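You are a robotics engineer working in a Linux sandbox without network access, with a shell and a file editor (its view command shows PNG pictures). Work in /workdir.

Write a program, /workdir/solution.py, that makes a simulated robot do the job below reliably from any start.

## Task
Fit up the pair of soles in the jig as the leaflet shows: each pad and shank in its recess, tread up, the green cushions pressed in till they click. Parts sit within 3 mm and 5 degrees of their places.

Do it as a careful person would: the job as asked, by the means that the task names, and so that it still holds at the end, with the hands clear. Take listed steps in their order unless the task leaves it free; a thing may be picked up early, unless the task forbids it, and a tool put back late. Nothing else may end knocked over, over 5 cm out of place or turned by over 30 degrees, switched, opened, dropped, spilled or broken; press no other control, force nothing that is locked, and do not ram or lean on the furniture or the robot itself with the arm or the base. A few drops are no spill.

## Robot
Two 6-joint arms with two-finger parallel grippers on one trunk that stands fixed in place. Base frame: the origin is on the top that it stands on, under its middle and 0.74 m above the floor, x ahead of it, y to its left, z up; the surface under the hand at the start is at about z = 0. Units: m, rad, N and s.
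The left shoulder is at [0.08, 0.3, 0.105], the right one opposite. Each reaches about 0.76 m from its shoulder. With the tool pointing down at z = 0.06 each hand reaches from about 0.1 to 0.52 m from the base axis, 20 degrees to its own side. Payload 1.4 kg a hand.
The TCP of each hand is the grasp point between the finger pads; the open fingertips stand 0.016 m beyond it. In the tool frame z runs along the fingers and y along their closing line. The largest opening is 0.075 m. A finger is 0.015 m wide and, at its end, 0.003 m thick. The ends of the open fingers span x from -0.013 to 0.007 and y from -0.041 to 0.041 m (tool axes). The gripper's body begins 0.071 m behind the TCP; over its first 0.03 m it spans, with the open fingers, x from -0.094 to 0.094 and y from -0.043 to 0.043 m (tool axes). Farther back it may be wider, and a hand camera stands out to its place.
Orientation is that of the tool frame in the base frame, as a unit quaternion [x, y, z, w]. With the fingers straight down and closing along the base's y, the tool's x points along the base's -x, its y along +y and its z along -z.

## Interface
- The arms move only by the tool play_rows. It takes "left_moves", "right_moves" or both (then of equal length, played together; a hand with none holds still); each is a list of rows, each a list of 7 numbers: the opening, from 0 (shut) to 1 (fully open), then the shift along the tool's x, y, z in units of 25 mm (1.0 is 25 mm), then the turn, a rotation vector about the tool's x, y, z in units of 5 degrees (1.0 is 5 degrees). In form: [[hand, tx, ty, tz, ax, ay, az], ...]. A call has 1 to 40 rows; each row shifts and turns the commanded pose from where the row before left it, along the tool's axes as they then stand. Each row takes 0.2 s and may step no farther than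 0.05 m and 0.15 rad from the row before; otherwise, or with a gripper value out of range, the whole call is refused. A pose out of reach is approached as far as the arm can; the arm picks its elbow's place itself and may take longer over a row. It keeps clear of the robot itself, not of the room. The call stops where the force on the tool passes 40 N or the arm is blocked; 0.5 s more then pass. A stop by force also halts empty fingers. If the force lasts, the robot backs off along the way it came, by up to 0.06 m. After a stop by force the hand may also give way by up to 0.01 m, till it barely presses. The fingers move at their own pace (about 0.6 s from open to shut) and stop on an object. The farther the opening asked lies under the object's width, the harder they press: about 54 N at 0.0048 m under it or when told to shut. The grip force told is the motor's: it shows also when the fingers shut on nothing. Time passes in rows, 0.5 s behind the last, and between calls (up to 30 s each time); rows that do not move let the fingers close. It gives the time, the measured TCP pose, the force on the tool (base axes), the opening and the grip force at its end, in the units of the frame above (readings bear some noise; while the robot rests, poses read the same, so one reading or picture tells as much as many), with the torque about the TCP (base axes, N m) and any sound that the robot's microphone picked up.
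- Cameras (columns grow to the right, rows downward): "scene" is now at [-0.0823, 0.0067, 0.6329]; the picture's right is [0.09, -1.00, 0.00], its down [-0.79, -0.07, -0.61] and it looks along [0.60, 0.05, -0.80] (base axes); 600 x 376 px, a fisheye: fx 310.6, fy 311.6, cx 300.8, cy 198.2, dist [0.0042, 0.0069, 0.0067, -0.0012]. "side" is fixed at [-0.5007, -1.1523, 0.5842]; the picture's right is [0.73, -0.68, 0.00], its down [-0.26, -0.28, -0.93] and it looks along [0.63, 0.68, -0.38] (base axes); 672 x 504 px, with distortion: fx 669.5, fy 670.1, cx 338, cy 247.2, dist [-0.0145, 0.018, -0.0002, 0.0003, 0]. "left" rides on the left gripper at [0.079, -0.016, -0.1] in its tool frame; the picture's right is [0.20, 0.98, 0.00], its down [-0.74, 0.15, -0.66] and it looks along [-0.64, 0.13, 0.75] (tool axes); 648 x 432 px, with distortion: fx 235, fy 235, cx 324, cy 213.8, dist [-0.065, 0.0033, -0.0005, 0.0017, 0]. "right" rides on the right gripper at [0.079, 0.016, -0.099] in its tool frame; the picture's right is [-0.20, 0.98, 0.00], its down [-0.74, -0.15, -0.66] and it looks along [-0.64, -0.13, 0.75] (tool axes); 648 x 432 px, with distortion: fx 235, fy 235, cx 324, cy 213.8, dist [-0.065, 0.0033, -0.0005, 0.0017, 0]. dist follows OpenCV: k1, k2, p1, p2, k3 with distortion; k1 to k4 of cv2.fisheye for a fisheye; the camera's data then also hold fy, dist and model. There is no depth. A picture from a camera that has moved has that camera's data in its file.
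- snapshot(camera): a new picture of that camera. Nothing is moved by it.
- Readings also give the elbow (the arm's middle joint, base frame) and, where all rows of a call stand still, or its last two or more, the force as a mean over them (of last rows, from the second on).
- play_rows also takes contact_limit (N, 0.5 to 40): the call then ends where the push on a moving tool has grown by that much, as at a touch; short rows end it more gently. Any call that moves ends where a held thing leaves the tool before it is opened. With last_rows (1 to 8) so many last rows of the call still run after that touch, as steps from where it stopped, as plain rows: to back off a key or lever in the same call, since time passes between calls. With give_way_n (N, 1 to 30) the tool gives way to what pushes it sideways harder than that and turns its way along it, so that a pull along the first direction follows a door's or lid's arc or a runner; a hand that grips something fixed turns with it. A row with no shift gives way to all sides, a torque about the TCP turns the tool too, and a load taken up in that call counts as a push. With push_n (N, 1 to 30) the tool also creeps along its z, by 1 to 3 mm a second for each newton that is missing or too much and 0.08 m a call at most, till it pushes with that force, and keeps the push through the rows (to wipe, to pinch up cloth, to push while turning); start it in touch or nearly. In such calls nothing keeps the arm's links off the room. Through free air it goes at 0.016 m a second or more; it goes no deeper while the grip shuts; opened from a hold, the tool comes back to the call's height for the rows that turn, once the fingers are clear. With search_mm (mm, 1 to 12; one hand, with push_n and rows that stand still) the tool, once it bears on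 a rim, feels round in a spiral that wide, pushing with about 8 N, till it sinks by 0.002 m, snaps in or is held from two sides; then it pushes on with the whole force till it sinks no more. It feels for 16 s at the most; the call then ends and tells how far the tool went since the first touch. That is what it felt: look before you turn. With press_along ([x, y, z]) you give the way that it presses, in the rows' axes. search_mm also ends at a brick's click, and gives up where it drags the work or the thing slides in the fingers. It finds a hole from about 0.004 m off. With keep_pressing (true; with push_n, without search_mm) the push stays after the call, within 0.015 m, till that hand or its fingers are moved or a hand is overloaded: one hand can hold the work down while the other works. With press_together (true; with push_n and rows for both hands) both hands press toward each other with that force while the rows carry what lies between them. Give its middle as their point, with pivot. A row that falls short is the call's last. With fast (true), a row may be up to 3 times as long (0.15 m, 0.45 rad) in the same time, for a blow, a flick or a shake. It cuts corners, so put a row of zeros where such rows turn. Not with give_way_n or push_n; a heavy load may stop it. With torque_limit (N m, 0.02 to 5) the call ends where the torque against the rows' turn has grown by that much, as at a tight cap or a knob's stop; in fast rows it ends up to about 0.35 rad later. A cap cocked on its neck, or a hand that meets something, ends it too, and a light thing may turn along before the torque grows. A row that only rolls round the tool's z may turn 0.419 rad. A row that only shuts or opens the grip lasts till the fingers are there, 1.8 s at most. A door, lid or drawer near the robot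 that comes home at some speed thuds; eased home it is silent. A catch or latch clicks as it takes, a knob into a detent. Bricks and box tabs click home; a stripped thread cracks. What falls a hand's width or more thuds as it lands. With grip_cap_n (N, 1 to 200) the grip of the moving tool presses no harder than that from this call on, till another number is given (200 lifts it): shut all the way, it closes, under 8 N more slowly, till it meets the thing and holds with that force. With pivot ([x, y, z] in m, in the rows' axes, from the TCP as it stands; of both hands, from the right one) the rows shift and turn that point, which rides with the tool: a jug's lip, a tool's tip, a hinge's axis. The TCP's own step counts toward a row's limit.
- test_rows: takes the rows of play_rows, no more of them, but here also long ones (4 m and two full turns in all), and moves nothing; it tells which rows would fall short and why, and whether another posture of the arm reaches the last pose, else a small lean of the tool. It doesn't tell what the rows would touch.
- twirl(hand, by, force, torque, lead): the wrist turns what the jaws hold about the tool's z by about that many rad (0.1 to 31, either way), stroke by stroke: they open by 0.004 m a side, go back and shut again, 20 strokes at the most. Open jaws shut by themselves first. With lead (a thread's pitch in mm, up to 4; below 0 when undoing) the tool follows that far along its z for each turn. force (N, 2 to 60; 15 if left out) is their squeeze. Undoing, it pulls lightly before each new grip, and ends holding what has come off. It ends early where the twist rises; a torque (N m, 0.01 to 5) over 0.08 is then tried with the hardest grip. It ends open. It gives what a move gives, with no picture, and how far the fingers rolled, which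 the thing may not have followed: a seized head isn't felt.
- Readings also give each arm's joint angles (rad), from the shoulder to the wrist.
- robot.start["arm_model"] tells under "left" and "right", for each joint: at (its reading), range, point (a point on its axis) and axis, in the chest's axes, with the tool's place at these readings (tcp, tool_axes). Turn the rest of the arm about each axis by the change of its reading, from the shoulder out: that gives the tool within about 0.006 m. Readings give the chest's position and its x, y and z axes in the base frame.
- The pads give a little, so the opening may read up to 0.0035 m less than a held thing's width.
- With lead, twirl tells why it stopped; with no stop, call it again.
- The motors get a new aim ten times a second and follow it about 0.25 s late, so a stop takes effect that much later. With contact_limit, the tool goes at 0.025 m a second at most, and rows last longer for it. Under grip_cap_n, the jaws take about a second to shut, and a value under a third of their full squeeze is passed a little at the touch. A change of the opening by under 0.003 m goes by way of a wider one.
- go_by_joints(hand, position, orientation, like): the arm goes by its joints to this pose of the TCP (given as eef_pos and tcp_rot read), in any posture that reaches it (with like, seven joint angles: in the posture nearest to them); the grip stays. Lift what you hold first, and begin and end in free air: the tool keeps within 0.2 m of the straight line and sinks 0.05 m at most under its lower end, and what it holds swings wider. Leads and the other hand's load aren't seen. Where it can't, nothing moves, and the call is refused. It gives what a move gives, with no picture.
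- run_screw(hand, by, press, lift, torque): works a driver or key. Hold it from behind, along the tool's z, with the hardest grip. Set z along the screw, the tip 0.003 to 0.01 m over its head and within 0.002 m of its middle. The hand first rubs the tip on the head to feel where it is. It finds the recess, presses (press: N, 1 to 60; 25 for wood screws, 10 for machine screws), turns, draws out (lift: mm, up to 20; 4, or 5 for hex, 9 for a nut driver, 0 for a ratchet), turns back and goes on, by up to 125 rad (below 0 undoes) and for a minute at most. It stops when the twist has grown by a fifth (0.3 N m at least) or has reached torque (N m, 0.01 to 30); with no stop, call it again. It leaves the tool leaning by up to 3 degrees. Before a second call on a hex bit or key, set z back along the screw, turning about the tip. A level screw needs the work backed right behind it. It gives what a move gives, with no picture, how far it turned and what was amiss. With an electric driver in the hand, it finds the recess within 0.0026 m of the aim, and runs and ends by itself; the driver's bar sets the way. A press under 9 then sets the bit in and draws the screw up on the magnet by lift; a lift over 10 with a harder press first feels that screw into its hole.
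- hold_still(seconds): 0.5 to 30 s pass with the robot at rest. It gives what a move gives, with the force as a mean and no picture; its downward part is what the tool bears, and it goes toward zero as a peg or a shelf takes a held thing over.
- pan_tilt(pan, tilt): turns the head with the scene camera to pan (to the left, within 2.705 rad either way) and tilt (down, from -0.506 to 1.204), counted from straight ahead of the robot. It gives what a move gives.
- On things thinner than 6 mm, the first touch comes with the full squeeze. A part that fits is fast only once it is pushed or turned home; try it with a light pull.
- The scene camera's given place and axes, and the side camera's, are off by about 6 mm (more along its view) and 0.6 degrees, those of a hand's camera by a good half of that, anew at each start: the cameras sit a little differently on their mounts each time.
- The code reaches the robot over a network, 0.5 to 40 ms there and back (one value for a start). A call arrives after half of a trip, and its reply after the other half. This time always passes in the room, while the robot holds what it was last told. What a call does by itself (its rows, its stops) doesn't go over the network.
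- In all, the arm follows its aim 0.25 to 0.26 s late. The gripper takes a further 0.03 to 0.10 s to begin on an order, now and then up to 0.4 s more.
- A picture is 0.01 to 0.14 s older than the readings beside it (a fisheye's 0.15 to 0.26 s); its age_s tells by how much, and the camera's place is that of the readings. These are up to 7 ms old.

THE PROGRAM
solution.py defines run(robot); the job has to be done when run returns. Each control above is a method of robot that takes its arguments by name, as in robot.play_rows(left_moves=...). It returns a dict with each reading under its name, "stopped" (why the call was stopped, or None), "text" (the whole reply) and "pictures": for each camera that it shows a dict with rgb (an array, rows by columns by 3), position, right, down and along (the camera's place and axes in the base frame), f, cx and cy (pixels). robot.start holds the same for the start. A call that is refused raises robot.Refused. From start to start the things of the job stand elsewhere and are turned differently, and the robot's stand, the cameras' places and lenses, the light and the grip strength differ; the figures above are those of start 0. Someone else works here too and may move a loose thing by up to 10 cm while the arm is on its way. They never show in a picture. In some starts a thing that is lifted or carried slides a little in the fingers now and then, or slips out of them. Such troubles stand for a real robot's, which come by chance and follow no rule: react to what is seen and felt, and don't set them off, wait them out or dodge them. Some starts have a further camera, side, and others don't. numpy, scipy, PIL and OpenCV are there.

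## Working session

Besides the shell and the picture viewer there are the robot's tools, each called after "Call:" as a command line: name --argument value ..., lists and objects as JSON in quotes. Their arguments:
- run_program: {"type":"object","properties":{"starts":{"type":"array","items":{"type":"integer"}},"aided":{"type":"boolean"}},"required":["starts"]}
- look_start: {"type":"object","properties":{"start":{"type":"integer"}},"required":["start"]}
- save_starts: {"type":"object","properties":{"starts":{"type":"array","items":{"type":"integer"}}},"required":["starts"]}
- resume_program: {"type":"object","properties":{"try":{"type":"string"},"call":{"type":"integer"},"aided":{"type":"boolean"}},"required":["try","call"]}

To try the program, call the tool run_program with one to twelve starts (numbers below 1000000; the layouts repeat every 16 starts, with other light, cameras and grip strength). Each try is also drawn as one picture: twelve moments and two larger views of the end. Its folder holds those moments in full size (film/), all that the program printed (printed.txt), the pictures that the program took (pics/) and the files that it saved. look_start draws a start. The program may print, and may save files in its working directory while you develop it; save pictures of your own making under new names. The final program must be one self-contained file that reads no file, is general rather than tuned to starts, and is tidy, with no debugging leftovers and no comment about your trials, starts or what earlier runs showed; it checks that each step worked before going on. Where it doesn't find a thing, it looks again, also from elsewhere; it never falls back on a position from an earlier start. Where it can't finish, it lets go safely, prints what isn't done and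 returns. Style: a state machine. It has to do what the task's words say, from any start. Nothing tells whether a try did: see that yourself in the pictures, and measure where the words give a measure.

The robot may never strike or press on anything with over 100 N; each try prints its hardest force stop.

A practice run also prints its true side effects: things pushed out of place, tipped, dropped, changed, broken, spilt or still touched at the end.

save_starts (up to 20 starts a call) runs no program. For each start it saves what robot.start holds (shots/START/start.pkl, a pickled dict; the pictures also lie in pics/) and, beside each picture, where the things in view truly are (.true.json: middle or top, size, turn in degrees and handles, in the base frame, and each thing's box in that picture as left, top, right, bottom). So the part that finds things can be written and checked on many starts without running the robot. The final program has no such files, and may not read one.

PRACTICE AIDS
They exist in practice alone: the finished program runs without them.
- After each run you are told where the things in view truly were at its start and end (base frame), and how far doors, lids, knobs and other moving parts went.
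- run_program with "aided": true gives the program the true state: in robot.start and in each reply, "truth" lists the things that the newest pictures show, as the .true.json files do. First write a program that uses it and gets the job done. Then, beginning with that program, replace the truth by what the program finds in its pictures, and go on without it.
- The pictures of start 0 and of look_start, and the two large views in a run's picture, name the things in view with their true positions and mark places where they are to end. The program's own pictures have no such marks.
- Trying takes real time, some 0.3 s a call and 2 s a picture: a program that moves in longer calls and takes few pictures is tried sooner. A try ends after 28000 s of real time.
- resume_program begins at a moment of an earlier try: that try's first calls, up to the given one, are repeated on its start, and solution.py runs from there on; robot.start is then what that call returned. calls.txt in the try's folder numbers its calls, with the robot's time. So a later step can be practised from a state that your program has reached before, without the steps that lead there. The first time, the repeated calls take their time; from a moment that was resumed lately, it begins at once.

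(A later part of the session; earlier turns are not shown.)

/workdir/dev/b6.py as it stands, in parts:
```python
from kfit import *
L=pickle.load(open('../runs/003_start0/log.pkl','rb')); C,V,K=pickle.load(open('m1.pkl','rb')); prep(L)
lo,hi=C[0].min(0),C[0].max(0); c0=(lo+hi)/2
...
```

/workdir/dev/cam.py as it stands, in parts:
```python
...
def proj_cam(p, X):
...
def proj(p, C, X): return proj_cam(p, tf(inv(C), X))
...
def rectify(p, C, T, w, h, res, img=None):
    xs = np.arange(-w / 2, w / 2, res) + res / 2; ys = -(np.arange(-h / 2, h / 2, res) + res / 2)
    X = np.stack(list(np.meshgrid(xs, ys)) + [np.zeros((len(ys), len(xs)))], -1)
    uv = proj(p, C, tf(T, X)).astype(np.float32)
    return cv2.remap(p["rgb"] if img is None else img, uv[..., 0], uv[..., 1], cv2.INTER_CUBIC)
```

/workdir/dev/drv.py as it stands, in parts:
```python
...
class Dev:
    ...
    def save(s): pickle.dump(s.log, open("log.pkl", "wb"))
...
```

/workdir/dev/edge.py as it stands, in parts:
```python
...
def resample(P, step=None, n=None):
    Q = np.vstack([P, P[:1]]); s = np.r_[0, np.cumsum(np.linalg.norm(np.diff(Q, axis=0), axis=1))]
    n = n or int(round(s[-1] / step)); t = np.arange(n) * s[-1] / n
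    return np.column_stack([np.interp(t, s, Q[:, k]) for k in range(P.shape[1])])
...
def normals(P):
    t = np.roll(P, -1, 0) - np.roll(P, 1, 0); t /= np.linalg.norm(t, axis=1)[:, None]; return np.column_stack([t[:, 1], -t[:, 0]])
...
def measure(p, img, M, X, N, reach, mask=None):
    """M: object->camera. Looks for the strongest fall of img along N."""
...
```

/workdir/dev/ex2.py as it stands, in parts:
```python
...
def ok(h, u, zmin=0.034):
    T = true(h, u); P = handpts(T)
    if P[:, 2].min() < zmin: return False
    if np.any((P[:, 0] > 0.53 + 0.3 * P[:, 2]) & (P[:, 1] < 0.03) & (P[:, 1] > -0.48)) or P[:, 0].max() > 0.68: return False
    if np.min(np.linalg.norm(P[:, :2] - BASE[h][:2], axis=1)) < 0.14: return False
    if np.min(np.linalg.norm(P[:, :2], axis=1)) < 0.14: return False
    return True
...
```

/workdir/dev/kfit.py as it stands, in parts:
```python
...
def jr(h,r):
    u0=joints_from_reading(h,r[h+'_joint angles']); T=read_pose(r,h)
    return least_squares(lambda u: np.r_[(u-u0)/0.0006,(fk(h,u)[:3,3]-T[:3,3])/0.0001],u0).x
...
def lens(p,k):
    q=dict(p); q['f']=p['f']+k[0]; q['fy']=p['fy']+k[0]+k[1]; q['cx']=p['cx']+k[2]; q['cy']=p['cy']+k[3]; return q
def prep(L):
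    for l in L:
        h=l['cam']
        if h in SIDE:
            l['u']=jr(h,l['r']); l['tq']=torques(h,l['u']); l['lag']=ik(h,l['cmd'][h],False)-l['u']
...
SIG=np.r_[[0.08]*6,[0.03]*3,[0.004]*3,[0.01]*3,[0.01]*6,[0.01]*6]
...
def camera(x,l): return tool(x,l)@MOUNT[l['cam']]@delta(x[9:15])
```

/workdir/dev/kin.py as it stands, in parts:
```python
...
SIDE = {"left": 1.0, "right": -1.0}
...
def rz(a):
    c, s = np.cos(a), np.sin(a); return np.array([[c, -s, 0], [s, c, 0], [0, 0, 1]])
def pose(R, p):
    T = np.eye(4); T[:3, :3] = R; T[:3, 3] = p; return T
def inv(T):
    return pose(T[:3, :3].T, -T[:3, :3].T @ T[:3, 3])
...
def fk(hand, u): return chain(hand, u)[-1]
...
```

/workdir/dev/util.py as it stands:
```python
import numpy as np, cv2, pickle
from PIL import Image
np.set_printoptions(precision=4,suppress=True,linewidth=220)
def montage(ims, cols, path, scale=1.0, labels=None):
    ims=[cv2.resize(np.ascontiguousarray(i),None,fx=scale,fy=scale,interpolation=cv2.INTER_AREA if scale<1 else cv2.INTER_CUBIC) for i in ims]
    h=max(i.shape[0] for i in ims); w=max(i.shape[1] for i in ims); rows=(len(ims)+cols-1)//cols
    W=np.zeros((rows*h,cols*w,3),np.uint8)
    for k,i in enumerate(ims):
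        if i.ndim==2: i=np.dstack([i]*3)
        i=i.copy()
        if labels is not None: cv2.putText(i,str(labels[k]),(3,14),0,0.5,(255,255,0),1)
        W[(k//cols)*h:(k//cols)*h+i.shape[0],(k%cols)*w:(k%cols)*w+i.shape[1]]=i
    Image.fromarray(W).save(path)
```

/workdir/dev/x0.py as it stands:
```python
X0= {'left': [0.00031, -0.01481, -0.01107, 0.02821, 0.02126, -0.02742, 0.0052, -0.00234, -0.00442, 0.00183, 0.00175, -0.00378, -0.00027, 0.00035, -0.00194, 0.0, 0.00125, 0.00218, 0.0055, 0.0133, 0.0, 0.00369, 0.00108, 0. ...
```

```bash
cd /workdir/dev; cat > t_fr.py <<'EOF'
from kfit import *
F=pickle.load(open('../runs/004_start0/fric.pkl','rb'))
D={}
for tag,ud,uc,r in F:
    u=jr('left',r); T=fk('left',u); Td=fk('left',ud)
    D.setdefault(tag,[]).append(np.r_[np.degrees(u-ud),(T-Td)[:3,3]*1000,r['left_ft_force']])
for t in D:
    print(t); print(np.array(D[t]).round(2))
L=pickle.load(open('../runs/004_start0/log.pkl','rb')); prep(L); X=pickle.load(open('x0.pkl','rb'))
ims=[];lab=[]
for i,l in enumerate(L):
    if l['tag'].startswith('part'):
        t=np.r_[list(map(float,l['tag'].split()[1:])),0.006]; uv=proj(l['pic'],camera(X[l['cam']],l),t[None])[0]
        ims.append(cv2.getRectSubPix(l['pic']['rgb'],(140,110),tuple(map(float,uv.round()+0.5)))); lab.append(i)
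montage(ims,9,'../v/a.png',1.5,lab)
EOF
python3 t_fr.py
```

```text
d8
[[ 0.13  0.06 -0.36  0.13 -0.24  0.42  0.83  0.63  0.98  4.6   1.    1.1 ]
 [ 0.26  0.4   0.03  0.09 -0.1   0.28 -0.62  1.15 -1.81  2.1   0.5   0.  ]
 [ 0.22  1.05 -0.31  0.43 -0.38  0.26 -0.14  0.53 -5.09  8.4  -1.5   3.5 ]
 [ 0.31 -0.65  0.53  0.05  0.16  0.63 -3.12  1.76  1.52 -1.6  -0.3   1.  ]
 [-0.12  0.43  0.2  -0.06 -0.08 -0.22 -0.69 -0.93 -2.61  1.3  -1.6  -0.7 ]
 [ 0.24 -0.44  0.64 -0.1  -0.09  0.64 -2.79  1.01 -0.39 -2.3   0.1  -1.2 ]]
d14
[[ 0.14 -0.25  0.15  0.07  0.02  0.47 -1.03  1.16  1.12 -4.4  -1.8  -1.7 ]
 [ 0.47  0.08 -0.14  0.1   0.08  0.65  0.08  2.92  0.19  0.1  -0.1  -0.4 ]
 [ 0.2  -0.44  0.24 -0.1   0.14  0.49 -0.18  1.98  1.53 -1.   -0.5   0.9 ]
 [ 0.22  0.59  0.18 -0.07 -0.13  0.55 -1.12  0.94 -3.7   2.    1.1  -0.6 ]
 [ 0.25 -0.06  0.37  0.01  0.11  0.22 -1.66  1.71 -1.12  2.1  -0.5   0.3 ]
 [ 0.29  0.45  0.48 -0.33  0.09  0.2  -1.16  1.6  -3.99  1.7   2.2  -0.3 ]]
d6x2
[[ 0.06 -0.16  0.11  0.16 -0.17  0.16 -1.05 -0.18  0.68 -2.8  -1.4  -1.5 ]
 [ 0.25 -0.05  0.44  0.17 -0.17  0.4  -3.06  0.56 -1.11 -1.1   0.3  -1.8 ]
 [ 0.02 -0.12  0.66 -0.11 -0.15  0.39 -2.46  0.39 -1.69  0.9  -1.1  -0.4 ]
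 [ 0.16  0.03  0.83 -0.35 -0.15  0.18 -2.47 -0.28 -3.2  -0.6   0.   -1.  ]
 [ 0.09 -0.15  0.23  0.    0.02  0.29 -1.1   0.74 -0.19  2.1  -0.1   0.6 ]
 [-0.03  0.09  0.28 -0.22 -0.09  0.19 -0.56 -0.34 -1.49  0.6  -0.5  -0.9 ]]
none
[[ 0.25 -0.89 -0.51  0.38 -0.39  1.08  0.93  1.56  7.56  2.2   1.2   1.9 ]
 [ 0.39  0.61  0.36  0.81  0.41  0.97 -5.67  3.73 -4.15  2.7   0.9  -1.4 ]
 [ 0.08 -1.57  1.69 -0.79  0.18  0.99 -3.47  1.85  2.59 -8.    1.   -1.3 ]
 [ 0.27  0.49  1.09  0.4   0.66  0.4  -7.34  1.96 -6.2   1.5   1.1  -2.  ]
 [-0.31 -1.03  0.98  0.54 -1.08  1.06 -7.11 -3.67  1.58 -3.8  -0.5  -0.6 ]
 [-0.35  0.31  1.15 -0.5   0.78  0.78 -4.    0.4  -6.33 -2.   -0.5  -3.7 ]]
slow
[[ -0.34   1.12   0.85  -0.33   0.72  -0.33  -2.15  -0.95 -10.39  -2.1   -1.5   -4.  ]
 [ -0.15  -0.03   0.97  -0.63   0.82  -0.14  -2.26   1.39  -4.28  -2.4   -1.1   -2.  ]
 [  0.39   1.29   1.44   0.3    0.73  -0.59  -6.53   5.06 -12.77   1.2    0.6   -2.5 ]
 [ -0.07   0.43  -0.19  -0.08  -0.75   1.05   1.35  -1.41  -1.42   5.5    1.4    1.5 ]
 [ -0.44   0.52   1.25  -0.45   0.9   -0.51  -4.62   0.29  -7.3   -0.3   -2.3   -2.6 ]
 [ -0.29   0.39   1.19  -0.69  -0.57   0.79  -2.33  -3.22  -6.42  -2.2   -1.5   -3.1 ]]
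comp0
[[ 0.02  1.04 -0.36  0.5   0.13  0.18 -1.01  0.4  -4.94 -0.2  -0.5  -2.6 ]
 [ 0.29 -0.05  0.51  0.23  0.2   0.43 -3.54  2.02 -1.52 -3.5  -0.9  -3.2 ]
 [ 0.12  0.47  0.75 -0.38 -0.07  0.1  -1.32  0.84 -5.8   1.2   0.   -4.  ]
 [-0.07  0.44  0.54  0.13 -0.12  0.36 -3.06 -1.31 -3.6   6.5   1.9   0.7 ]
 [ 0.18  0.26  0.67  0.04 -0.04  0.42 -3.56  1.1  -3.45  0.   -0.6  -4.2 ]
 [ 0.21  0.24  0.63 -0.07 -0.12  0.38 -2.88  0.21 -3.38  0.6  -1.1  -3.6 ]]
comp1
[[ 0.02  1.03 -0.44  0.36 -0.16  0.18  0.06 -0.19 -4.66  8.6   1.8   1.4 ]
 [ 0.05 -0.04  0.38 -0.02 -0.2   0.43 -1.88 -0.17 -1.1  -4.1   0.6  -3.  ]
 [ 0.05  0.26  0.73 -0.3  -0.11  0.22 -1.69  0.39 -4.47  1.6   0.6  -2.2 ]
 [-0.11  0.28  0.52 -0.14  0.14 -0.04 -1.86 -0.74 -3.17  1.1  -0.5  -2.5 ]
 [-0.09 -0.05  0.56 -0.05 -0.14  0.3  -2.63 -0.54 -1.79  0.8   0.2  -2.8 ]
 [ 0.04  0.09  0.48  0.05 -0.11  0.1  -2.35 -0.68 -2.05  0.4   0.   -2.9 ]]
comp2
[[ 0.02  0.8   0.05 -0.25 -0.07 -0.22  0.7  -0.06 -5.44  9.6   2.5   1.8 ]
 [-0.03 -0.07  0.29 -0.02 -0.01  0.32 -1.4  -0.03 -0.75 -2.6   0.   -1.6 ]
 [ 0.12  0.26  0.74  0.22  0.05 -0.01 -3.76  1.44 -4.17  0.3  -0.4  -2.7 ]
 [-0.13  0.22  0.47 -0.06 -0.04  0.07 -1.8  -1.29 -2.59  1.9   0.1  -1.8 ]
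 [ 0.16  0.03  0.53 -0.05  0.05 -0.1  -2.33  0.84 -2.06 -1.6   0.4  -1.1 ]
 [ 0.1   0.06  0.44  0.03 -0.11  0.1  -2.18 -0.3  -1.8   1.1  -0.8  -2.4 ]]
```

View /workdir/v/a.png

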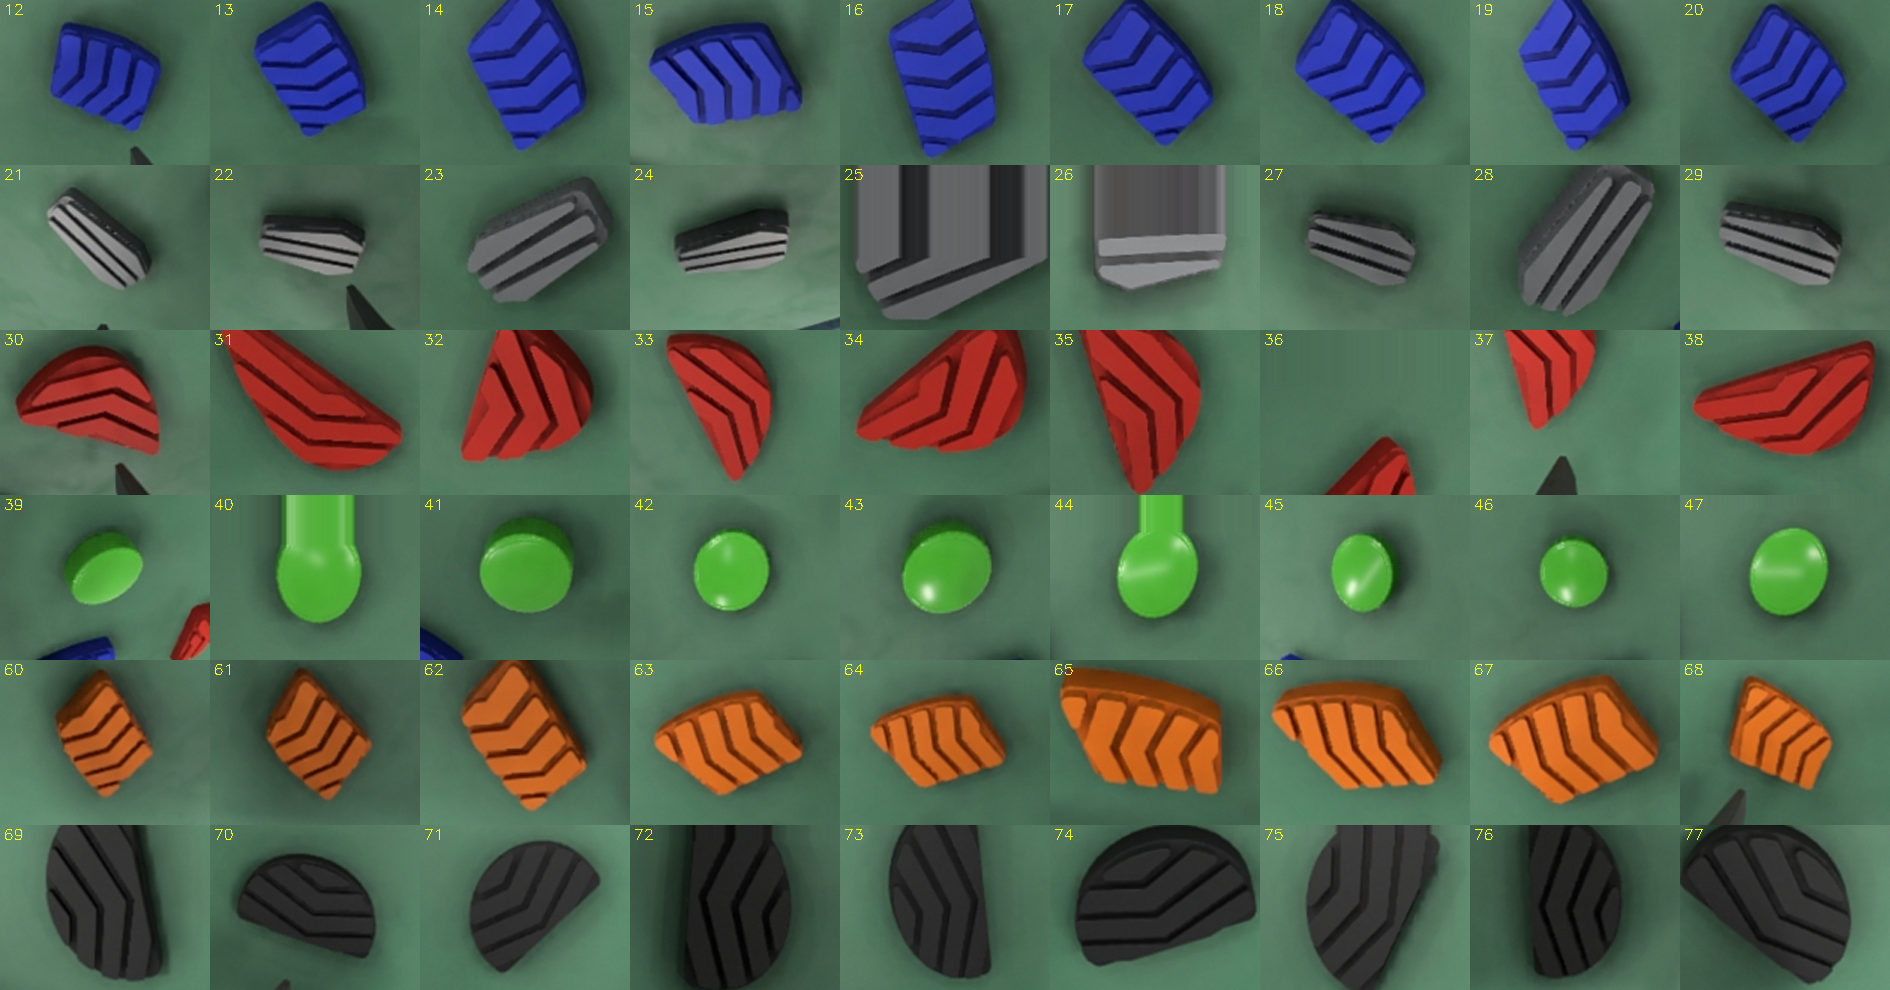

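```bash
cd /workdir/dev; python3 -c "
from kfit import *
L=pickle.load(open('../runs/004_start0/log.pkl','rb'))
idx=[0,3,5,6,9,11,48,51,53,54,57,59]
montage([L[i]['pic']['rgb'][130:432,130:540] for i in idx],3,'../v/a.png',1.2,['%d %.4f'%(i,L[i]['r'][L[i]['cam']+'_gripper_width']) for i in idx])
print([L[i]['r'][L[i]['cam']+'_gripper_width'] for i in list(range(12))+list(range(48,60))])
"
```

```text
[0.0, 0.0152, 0.0303, 0.0451, 0.0602, 0.0749, 0.0, 0.0152, 0.0302, 0.0447, 0.0598, 0.0748, 0.0, 0.0151, 0.0299, 0.0452, 0.0601, 0.0753, 0.0, 0.0149, 0.0298, 0.045, 0.0602, 0.0751]
```

View /workdir/v/a.png

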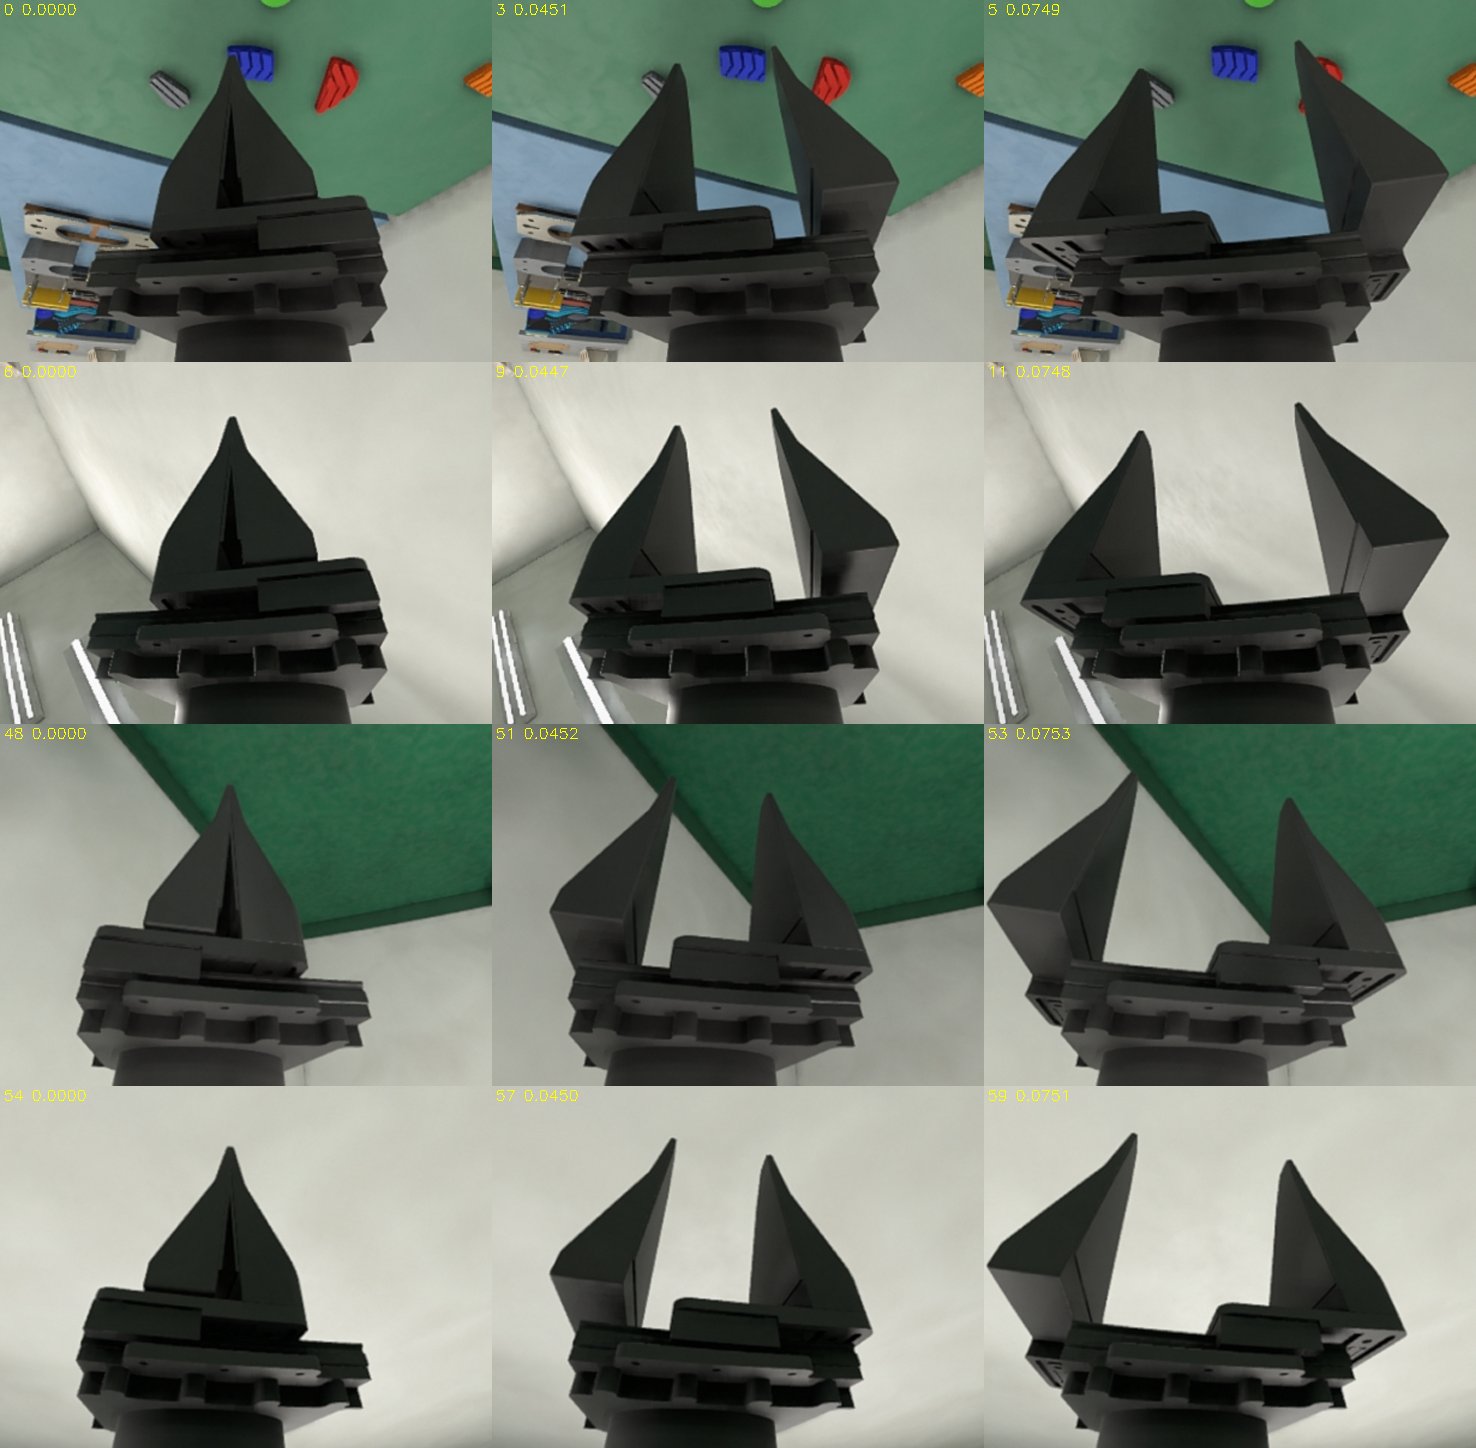

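```bash
cd /workdir/dev; cat > b7.py <<'EOF'
from kfit import *
L=pickle.load(open('../runs/003_start0/log.pkl','rb')); C,V,K=pickle.load(open('m1.pkl','rb')); prep(L); X0=pickle.load(open('x0.pkl','rb')); _,masks=pickle.load(open('m0.pkl','rb'))
lo,hi=C[0].min(0),C[0].max(0); C=[c-(lo+hi)/2 for c in C]
C[0]=C[0]
pocket=C[0]+normals(C[0])*0.0012
def soleX(m):
    X=np.vstack(C); N=np.vstack([normals(c)*(1 if k==0 else -1) for k,c in enumerate(C)])
    return z3(X*[m,1],0)[::2],z3(N*[m,1],0)[::2]
# globals: 2x(27+4), soles 2x3, jig x y yaw z, halfw, top, bottom, sole scale
g=np.r_[X0['left'],K['left'][:4],X0['right'],K['right'][:4],0.389,-0.371,np.radians(-97),0.369,0.136,np.radians(-177),0.372,-0.178,-np.pi/2,0.016,0.121,0.149,0.149,1.0]
g0=g.copy(); g0[:62]=0; sg=np.r_[SIG,[2,.5,2,2],SIG,[2,.5,2,2],[0.0004,0.0004,0.005]*2,[1]*7,0.002]
pocket=pocket+[0.056,0.002]; eta=np.zeros((len(L),6)); SE=0.0012
def jigX(g,pocket):
    N=-normals(pocket); t=np.linspace(-0.9,0.9,60); w,a,b=g[72:75]; o=np.ones(60)
    B=np.vstack([np.c_[w*o,a*t],np.c_[-w*o,a*t],np.c_[w*t,a*o],np.c_[w*t,-b*o]]); BN=np.repeat([[1,0],[-1,0],[0,1],[0,-1]],60,0)
    return z3(np.vstack([pocket,pocket*[-1,1],B]),0),z3(np.vstack([N,N*[-1,1],BN]),0)
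def setup(g,e,l,o,pocket):
    b=0 if l['cam']=='left' else 31; x=g[b:b+27].copy(); x[:6]+=e; Cc=camera(x,l); p=lens(l['pic'],g[b+27:b+31])
    if o<2: X,N=SX[o]; X=X*g[75]; T=pose(rz(g[64+3*o]),[g[62+3*o],g[63+3*o],0.024])
    else: X,N=jigX(g,pocket); T=pose(rz(g[70]),[g[68],g[69],g[71]])
    return p,inv(Cc)@T,X,N
SX=[soleX(1),soleX(-1)]
for l in L:
    l['B']=cv2.GaussianBlur(l['pic']['rgb'][...,2].astype(np.float32),(0,0),0.7); l['R']=cv2.GaussianBlur(l['pic']['rgb'][...,0].astype(np.float32),(0,0),0.7)
nP=len(pocket); nG=len(g)
for it,reach in enumerate([5,4,3,3,2,2,2,2]):
    H=np.zeros((nG+nP,nG+nP)); b=np.zeros(nG+nP); back=[]; allr=[[],[],[]]
    for i,l in enumerate(L):
        if l['cam'] not in SIDE: continue
        Js=[];rs=[]
        for o in range(3):
            p,M,X,N=setup(g,eta[i],l,o,pocket)
            q,n,s,d,ppm=measure(p,l['B' if o<2 else 'R'],M,X,N,reach,masks[l['cam']]); ok=(s>(12 if o<2 else 4))&(ppm>0.55)
            if ok.sum()<40: continue
            def f(g,e,dn=0):
                p,M,X,N=setup(g,e,l,o,pocket); return np.sum((proj_cam(p,tf(M,(X+dn*N)[ok]))-q[ok])*n[ok],1)
            r=f(g,eta[i]); J=np.zeros((len(r),nG+nP+6)); bb=0 if l['cam']=='left' else 31
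            for k in list(range(bb,bb+31))+(list(range(62+3*o,65+3*o))+[75] if o<2 else list(range(68,75))):
                gg=g.copy(); gg[k]+=1e-6; J[:,k]=(f(gg,eta[i])-r)/1e-6
            J[:,-6:]=J[:,bb:bb+6]
            if o==2:
                idx=np.nonzero(ok)[0]; m=idx<2*nP; J[np.nonzero(m)[0],nG+idx[m]%nP]=((f(g,eta[i],1e-6)-r)/1e-6)[m]
            w=np.sqrt(1/(1+(r/max(0.3,reach/5))**2))/0.7; Js.append(J*w[:,None]); rs.append(r*w); allr[o].append(r)
        if not Js: continue
        J=sp_=np.vstack(Js); r=np.concatenate(rs); A=J.T@J; c=J.T@r; Ei=np.linalg.inv(A[-6:,-6:]+np.eye(6)/SE**2); ce=c[-6:]+eta[i]/SE**2
        H+=A[:-6,:-6]-A[:-6,-6:]@Ei@A[-6:,:-6]; b+=c[:-6]-A[:-6,-6:]@Ei@ce; back.append((i,Ei,ce,A[-6:,:-6]))
    H[np.arange(nG),np.arange(nG)]+=1/sg**2; b[:nG]+=(g-g0)/sg**2; H[nG+np.arange(nP),nG+np.arange(nP)]+=1/0.001**2
    x=-np.linalg.solve(H,b); g=g+x[:nG]; pocket=pocket-normals(pocket)*x[nG:,None]; pocket=resample(gaussian_filter1d(pocket,0.8,axis=0,mode='wrap'),n=nP)
    for i,Ei,ce,A in back: eta[i]-=Ei@(ce+A@x)
    print(it,[round(float(np.median(np.abs(np.concatenate(a)))),3) for a in allr],g[62:],eta[4:].std(0))
sd=np.sqrt(np.diag(np.linalg.inv(H)))
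for bb in (0,31):
    x=g[bb:bb+31];s=sd[bb:bb+31]; print(' off',x[:6],s[:6],'\n base',x[6:9],s[6:9],'\n mount',x[9:15],s[9:15],'\n flex',x[15:21],s[15:21],'\n lash',x[21:27],s[21:27],'lens',x[27:])
print(pocket.min(0),pocket.max(0),np.ptp(pocket,axis=0))
pickle.dump((g,eta,pocket,C),open('m2.pkl','wb'))
EOF
time python3 b7.py
```

```text
0 [0.407, 0.413, 2.91] [ 0.3889 -0.3714 -1.6845  0.369   0.1364 -3.0927  0.3692 -0.172  -1.5696  0.0167  0.1212  0.1507  0.1482  1.0011] [0.001  0.0007 0.0007 0.0012 0.0013 0.001 ]
1 [0.094, 0.104, 1.602] [ 0.389  -0.3716 -1.6837  0.369   0.1366 -3.094   0.368  -0.1701 -1.5698  0.0175  0.1199  0.1514  0.1473  1.002 ] [0.001  0.0008 0.0009 0.0014 0.0016 0.0012]
2 [0.085, 0.089, 0.246] [ 0.389  -0.3715 -1.6836  0.369   0.1365 -3.0942  0.3677 -0.1698 -1.5702  0.0179  0.1193  0.1514  0.147   1.0022] [0.0011 0.0009 0.0009 0.0014 0.0019 0.0013]
3 [0.081, 0.084, 0.092] [ 0.389  -0.3713 -1.6835  0.369   0.1363 -3.0943  0.3677 -0.1697 -1.5702  0.0179  0.1192  0.1514  0.1469  1.0017] [0.0011 0.0009 0.0009 0.0015 0.0019 0.0013]
4 [0.081, 0.084, 0.085] [ 0.389  -0.3713 -1.6835  0.369   0.1363 -3.0943  0.3677 -0.1697 -1.5702  0.0179  0.1191  0.1514  0.1469  1.0015] [0.0011 0.0009 0.0008 0.0014 0.0019 0.0013]
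5 [0.082, 0.084, 0.085] [ 0.389  -0.3713 -1.6835  0.369   0.1363 -3.0943  0.3677 -0.1697 -1.5702  0.0179  0.1191  0.1514  0.1469  1.0015] [0.0011 0.0009 0.0008 0.0014 0.0019 0.0013]
6 [0.082, 0.084, 0.086] [ 0.389  -0.3713 -1.6835  0.369   0.1363 -3.0943  0.3677 -0.1697 -1.5702  0.0179  0.1191  0.1513  0.1469  1.0014] [0.0011 0.0009 0.0008 0.0014 0.0018 0.0013]
7 [0.082, 0.084, 0.086] [ 0.389  -0.3713 -1.6835  0.369   0.1363 -3.0943  0.3677 -0.1697 -1.5702  0.0179  0.1191  0.1513  0.1469  1.0014] [0.0011 0.0009 0.0008 0.0014 0.0018 0.0013]
 off [-0.0063 -0.0106 -0.0174  0.0238  0.0251 -0.0278] [0.0012 0.0015 0.0073 0.0019 0.0003 0.0095] 
 base [ 0.0048 -0.     -0.0028] [0.0006 0.0005 0.0006] 
 mount [ 0.002   0.0008 -0.0023 -0.     -0.001  -0.0034] [0.0012 0.0002 0.0002 0.0006 0.0062 0.0072] 
 flex [0.     0.0009 0.0034 0.0091 0.0124 0.    ] [0.01   0.0002 0.0014 0.0014 0.0025 0.01  ] 
 lash [0.0036 0.0013 0.0008 0.0011 0.0021 0.0028] [0.0003 0.0003 0.0003 0.0003 0.0003 0.0003] lens [-0.1425 -0.1115 -0.574  -0.5909]
 off [-0.0018 -0.002  -0.0054  0.0863  0.0166 -0.007 ] [0.0012 0.0012 0.0057 0.0019 0.0003 0.0095] 
 base [ 0.0203 -0.0012 -0.0048] [0.0004 0.0004 0.0005] 
 mount [-0.0004  0.0031 -0.0008 -0.0016 -0.0041 -0.0031] [0.0012 0.0002 0.0002 0.0005 0.0062 0.0072] 
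 flex [ 0.      0.0002  0.0013  0.0076 -0.0071  0.    ] [0.01   0.0002 0.0011 0.0011 0.0019 0.01  ] 
 lash [ 0.0038  0.0014 -0.0002  0.0009  0.0017  0.0022] [0.0003 0.0003 0.0002 0.0002 0.0002 0.0002] lens [-0.3882  0.0773 -0.8464 -1.0601]
[ 0.0067 -0.1298] [0.1043 0.1341] [0.0976 0.2639]
real	0m31.566s
user	0m54.739s
sys	0m4.200s
```

```bash
cd /workdir/dev; cat > b8.py <<'EOF'
from kfit import *
L=pickle.load(open('../runs/003_start0/log.pkl','rb')); prep(L); g,eta,pocket,C=pickle.load(open('m2.pkl','rb')); _,masks=pickle.load(open('m0.pkl','rb'))
C=[c*g[75] for c in C]
def view(i):
    l=L[i]; b=0 if l['cam']=='left' else 31; x=g[b:b+27].copy(); x[:6]+=eta[i]; return lens(l['pic'],g[b+27:b+31]),camera(x,l),masks[l['cam']]
# plot of mean colour against (view slope, apparent outward offset) along a contour
def profile(P,T,sgn,lo,hi,name):
    N=normals(P); offs=np.arange(lo,hi,0.0002); bins=np.arange(-1.4,1.41,0.05); acc=np.zeros((len(bins),len(offs),3)); cnt=np.zeros((len(bins),len(offs)))
    for i,l in enumerate(L):
        if l['cam'] not in SIDE: continue
        p,Cc,mask=view(i)
        for Tt,m in T:
            M=inv(Cc)@Tt; c=inv(M)[:3,3]; Pm=P*[m,1]; Nm=N*[m,1]
            slope=np.sum((c[:2]-Pm)*Nm,1)/c[2]; d=np.linalg.norm(z3(Pm,0)-c,axis=1)
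            S=Pm[:,None]+offs[None,:,None]*Nm[:,None]; Xc=tf(M,np.concatenate([S,np.zeros(S.shape[:2]+(1,))],-1)); uv=proj_cam(p,Xc)
            ok=(uv[...,0]>2).all(1)&(uv[...,0]<645).all(1)&(uv[...,1]>2).all(1)&(uv[...,1]<429).all(1)&(d<0.2)&(Xc[...,2]>0.03).all(1)
            for k in np.nonzero(ok)[0]:
                if mask[uv[k,:,1].astype(int),uv[k,:,0].astype(int)].any() or abs(slope[k])>1.4: continue
                b=int(round((slope[k]+1.4)/0.05)); acc[b]+=cv2.remap(p['rgb'],uv[k,:,0][None].astype(np.float32),uv[k,:,1][None].astype(np.float32),1)[0]; cnt[b]+=1
    im=(acc/np.maximum(cnt,1)[...,None]).astype(np.uint8); im=cv2.resize(im,None,fx=3,fy=10,interpolation=0)
    for o in np.arange(np.ceil(lo*200)/200,hi,0.005): im[:,int((o-lo)/0.0002*3)+1]=(255,0,0) if abs(o)<1e-6 else (255,255,0)
    for s in (-1,0,1): im[int((s+1.4)/0.05*10+5)]=(255,0,255)
    return im
TS=[(pose(rz(g[64+3*o]),[g[62+3*o],g[63+3*o],0.024]),m) for o,m in ((0,1),(1,-1))]
TJ=[(pose(rz(g[70]),[g[68],g[69],g[71]]),m) for m in (1,-1)]
ims=[profile(np.vstack([C[1]]),TS,1,-0.012,0.005,''),profile(C[5],TS,1,-0.012,0.005,''),profile(C[4],TS,1,-0.012,0.005,''),profile(pocket,TJ,1,-0.015,0.005,''),profile(C[0],TS,1,-0.005,0.03,'')]
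Image.fromarray(np.hstack(ims)).save('../v/a.png')
EOF
python3 b8.py
```

```text
(no output)
```

View /workdir/v/a.png

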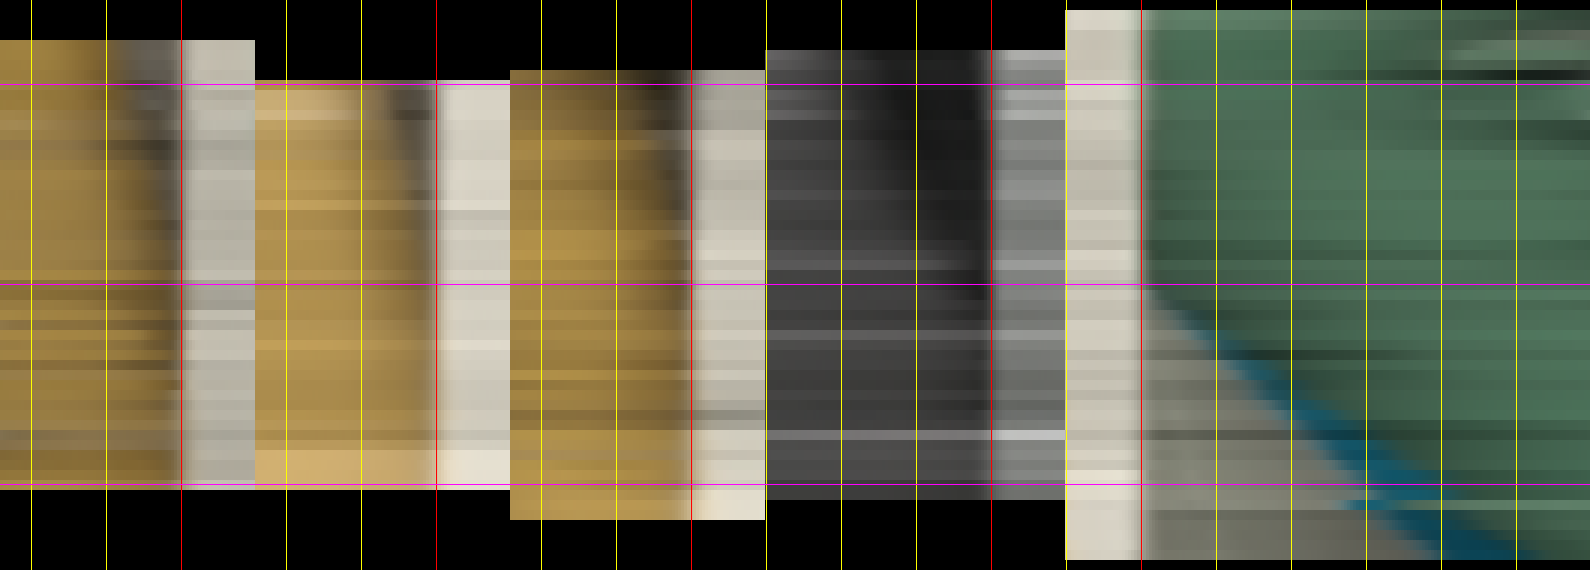

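```bash
cd /workdir/dev; cat > b9.py <<'EOF'
from kfit import *
L=pickle.load(open('../runs/004_start0/log.pkl','rb')); prep(L); g,eta,pocket,C=pickle.load(open('m2.pkl','rb')); _,masks=pickle.load(open('m0.pkl','rb'))
C=[c*g[75] for c in C]
def view(i):
    l=L[i]; b=0 if l['cam']=='left' else 31; x=g[b:b+27].copy(); return lens(l['pic'],g[b+27:b+31]),camera(x,l),masks[l['cam']]
P=dict(outer=(3,-1,0.334,-0.609,-73,range(12,21)),shank=(4,1,0.274,-0.677,-118,range(21,30)),toe=(1,1,0.43,-0.593,-52,range(30,39)),cushion=(5,1,0.315,-0.535,5,range(39,48)),inner=(2,-1,0.228,0.125,170,range(60,69)),heel=(6,1,0.41,0.355,-52,range(69,78)))
def feat(rgb,kind):
    f=cv2.GaussianBlur(rgb.astype(np.float32),(0,0),0.6); R,G,B=f[...,0],f[...,1],f[...,2]
    return dict(outer=B-G,toe=R-G,inner=R-G,cushion=G-B,shank=(R+B)/2-G,heel=-G)[kind]
ims=[];tops=[]
for kind,(k,m,x,y,yaw,idx) in P.items():
    c=ccw(C[k]*[m,1]); c=c-(c.min(0)+c.max(0))/2; c=c-normals(c)*0.0005; N=normals(c)
    lo,hi=-0.014,0.012; offs=np.arange(lo,hi,0.0002); acc=np.zeros((57,len(offs),3)); cnt=np.zeros((57,len(offs)))
    best=None
    for i in idx:
        p,Cc,mask=view(i); img=feat(p['rgb'],kind); s=np.array([x,y,np.radians(yaw)])
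        def mk(s): return inv(Cc)@pose(rz(s[2]),[s[0],s[1],0])
        for reach in (7,5,3,2,2):
            M=mk(s); cc=inv(M)[:3,3]; X=np.c_[c,np.where(np.sum((cc[:2]-c)*N,1)>0,0.001,0.009)]
            q,n,b,d,ppm=measure(p,img,M,X,z3(N,0),reach,mask); ok=b>3
            s=least_squares(lambda s: np.sum((proj_cam(p,tf(mk(s),X[ok]))-q[ok])*n[ok],1),s,loss='cauchy',f_scale=reach/4,x_scale=[1e-3,1e-3,0.03]).x if kind!='x' else s
        print(kind,i,((s-[x,y,np.radians(yaw)])*[1000,1000,57.3]).round(1),end=';')
        M=mk(s); cc=inv(M)[:3,3]; slope=np.sum((cc[:2]-c)*N,1)/cc[2]
        if ok.mean()>0.9 and (best is None or np.linalg.norm(cc[:2])/cc[2]<best[0]): best=(np.linalg.norm(cc[:2])/cc[2],p,Cc,s)
        S=c[:,None]+offs[None,:,None]*N[:,None]; uv=proj_cam(p,tf(M,np.concatenate([S,np.zeros(S.shape[:2]+(1,))],-1)))
        S=c[:,None]+offs[None,:,None]*N[:,None]; uv=proj_cam(p,tf(M,np.concatenate([S,np.full(S.shape[:2]+(1,),0.009)],-1)))
        for j in range(len(c)):
            if abs(slope[j])>1.4 or uv[j].min()<2 or uv[j,:,0].max()>645: continue
            b=int(round((slope[j]+1.4)/0.05)); acc[b]+=cv2.remap(p['rgb'],uv[j,:,0][None].astype(np.float32),uv[j,:,1][None].astype(np.float32),1)[0]; cnt[b]+=1
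    print()
    im=(acc/np.maximum(cnt,1)[...,None]).astype(np.uint8); im=cv2.resize(im[:,40:],None,fx=3.5,fy=10,interpolation=0)
    for o in np.arange(-0.005,hi,0.005): im[:,int((o+0.006)/0.0002*3.5)+1]=(255,255,255) if abs(o)<1e-6 else (255,255,0)
    for s in (-1,0,1): im[int((s+1.4)/0.05*10+5)]=(255,0,255)
    ims.append(im)
    _,p,Cc,s=best; t=rectify(p,Cc,pose(rz(s[2]),[s[0],s[1],0.009]),0.07875,0.07875,0.00025)[:315,:315].copy()
    cv2.polylines(t,[np.int32((c/0.00025*[1,-1]+157)*16)],True,(255,255,255),1,shift=4); tops.append(t)
Image.fromarray(np.vstack([np.hstack(ims),np.hstack(tops)])).save('../v/a.png')
EOF
python3 b9.py
```

```text
outer 12 [ 0.5 -2.6 -0.1];outer 13 [ 1.4 -1.5 -0.5];outer 14 [ 0.4 -1.6 -0.2];outer 15 [-0.7 -2.7 -0.4];outer 16 [ 0.7 -1.1 -0.1];outer 17 [ 1.6 -1.8 -0.3];outer 18 [ 1.6 -1.7 -0.1];outer 19 [ 0.1 -2.5  0.4];outer 20 [ 1.1 -1.1  0.2];
shank 21 [-1.1 -6.5 -4.8];shank 22 [-2.  -7.2 -0.9];shank 23 [ 1.4 -0.8  0.5];shank 24 [-3.  -7.5 -8. ];shank 25 [ 2.3 -0.   0.5];shank 26 [-0.7 -1.8  0.1];shank 27 [-0.6 -4.9  0.1];shank 28 [ 2.4 -0.5  0.1];shank 29 [-2.1 -5.8 -0.3];Traceback (most recent call last):
  File "/workdir/dev/b9.py", line 35, in <module>
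    _,p,Cc,s=best; t=rectify(p,Cc,pose(rz(s[2]),[s[0],s[1],0.009]),0.07875,0.07875,0.00025)[:315,:315].copy()
    ^^^^^^^^
TypeError: cannot unpack non-iterable NoneType object
```

View /workdir/v/a.png

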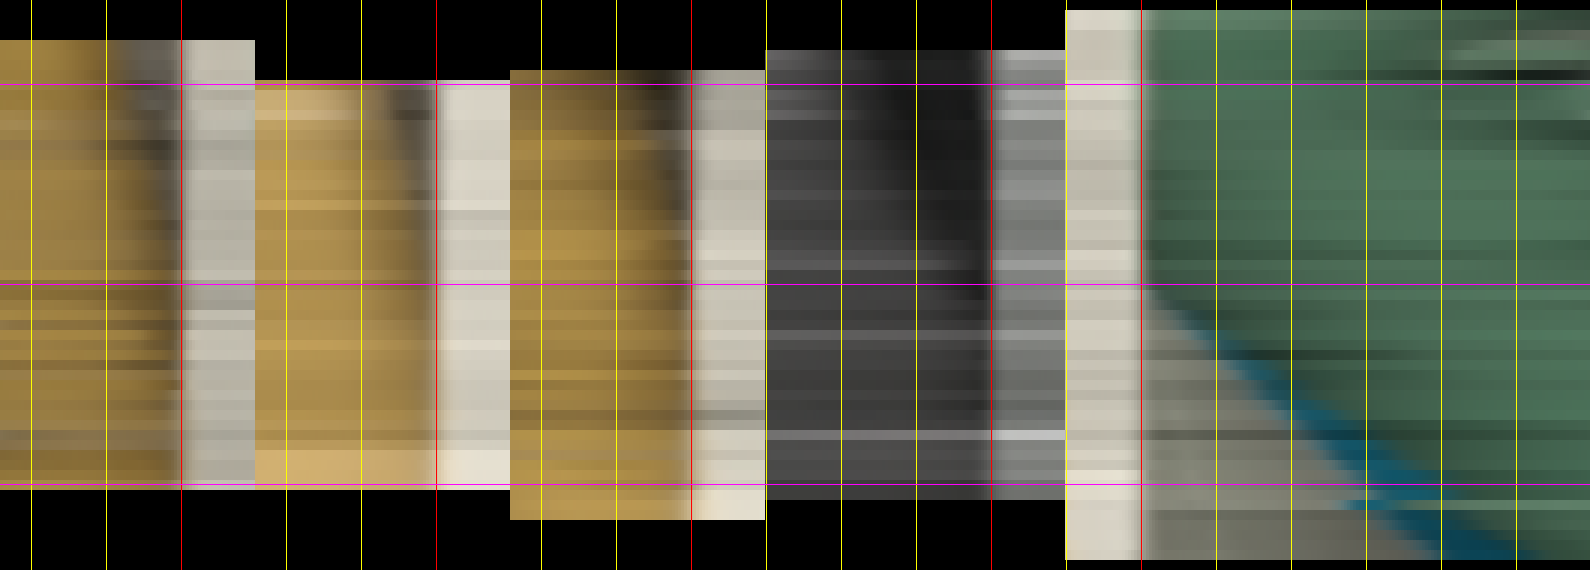

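```bash
cd /workdir/dev; sed -i 's/s=np.array(\[x,y,np.radians(yaw)\])/s=np.array([x,y,np.radians(yaw),0])/; s/\[s\[0\],s\[1\],0\])/[s[0],s[1],s[3]])/; s/x_scale=\[1e-3,1e-3,0.03\]/x_scale=[1e-3,1e-3,0.03,1e-3]/; s/((s-\[x,y,np.radians(yaw)\])\*\[1000,1000,57.3\])/((s-[x,y,np.radians(yaw),0])*[1000,1000,57.3,1000])/; s/ok.mean()>0.9/ok.mean()>0.6/; s/\[s\[0\],s\[1\],0.009\]/[s[0],s[1],0.009+s[3]]/' b9.py; python3 b9.py
```

```text
outer 12 [ 0.1 -2.2 -0.4  1.6];outer 13 [ 0.6 -1.4 -0.7  1.3];outer 14 [ 0.1 -1.4 -0.5  1. ];outer 15 [-0.  -1.4 -0.4  2.4];outer 16 [ 0.6 -1.1 -0.   0.6];outer 17 [ 1.2 -1.5 -0.5  1.1];outer 18 [ 1.  -1.4 -0.3  1.5];outer 19 [-0.  -1.3 -0.5  2.6];outer 20 [ 1.1 -1.1  0.2 -0. ];
shank 21 [-0.4  0.4 -0.4  6.5];shank 22 [-0.6 -3.  -1.8  3.6];shank 23 [-0.4 -1.   1.   3.1];shank 24 [-0.8 -3.3 -5.4  2.9];shank 25 [ 2.7  0.2  0.3 -0.5];shank 26 [-0.6 -1.9  0.1  0.6];shank 27 [-0.4 -3.6  0.   2.8];shank 28 [-0.  -1.6  1.   4.4];shank 29 [-0.3 -3.2 -0.5  3.5];
toe 30 [1.  0.1 1.2 1.2];toe 31 [ 0.1 -0.9  0.5  0.8];toe 32 [0.3 0.5 0.4 2.5];toe 33 [ 0.3 -1.7  0.5  1. ];toe 34 [-1.7  0.1  0.5  4.4];toe 35 [-0.4 -1.   0.6  1.8];toe 36 [0. 0. 0. 0.];toe 37 [ -7.5  -6.3   1.2 -22.4];toe 38 [-0.  -1.4  0.6  3. ];
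cushion 39 [ -0.6  -0.5 -25.    1.3];cushion 40 [ 0.4 -0.1 -4.5 -2. ];cushion 41 [  1.   -2.5 -17.2  -0.7];cushion 42 [-1.6 -3.   9.9 -2.8];cushion 43 [ -0.   -1.4 -64.3   1.7];cushion 44 [ -0.   -2.  -12.1  -0.1];cushion 45 [ -0.6  -2.6 -16.1   1.2];cushion 46 [ 0.1 -4.1 15.3 -4.1];cushion 47 [ -0.4  -1.9 -26.5  -0. ];
inner 60 [-1.1 -0.3  0.7 -1.1];inner 61 [-1.1 -0.9  0.3 -0.6];inner 62 [-0.9  0.1  0.2 -0.6];inner 63 [ 0.1  0.1  0.4 -0.3];inner 64 [-0.9 -0.3  0.5  0.3];inner 65 [-0.4  0.4  0.5 -0.6];inner 66 [-2.3  2.3  1.   1.8];inner 67 [-0.6  0.3  0.6 -0.2];inner 68 [-0.9  0.6 -0.1  0.4];
heel 69 [0.9 3.1 0.6 5.4];heel 70 [-0.1  1.2  0.  -2.2];heel 71 [-1.2  0.6  0.1 -2.7];heel 72 [-0.2 -0.5  4.   3.4];heel 73 [-0.6 -0.2  0.2 -2.7];heel 74 [-0.6  0.5  1.3 -1.7];heel 75 [-1.   2.9  0.2  6.5];heel 76 [-0.5  1.3  0.1 -1.5];heel 77 [-0.5  1.1 -1.2 -1.2];
```

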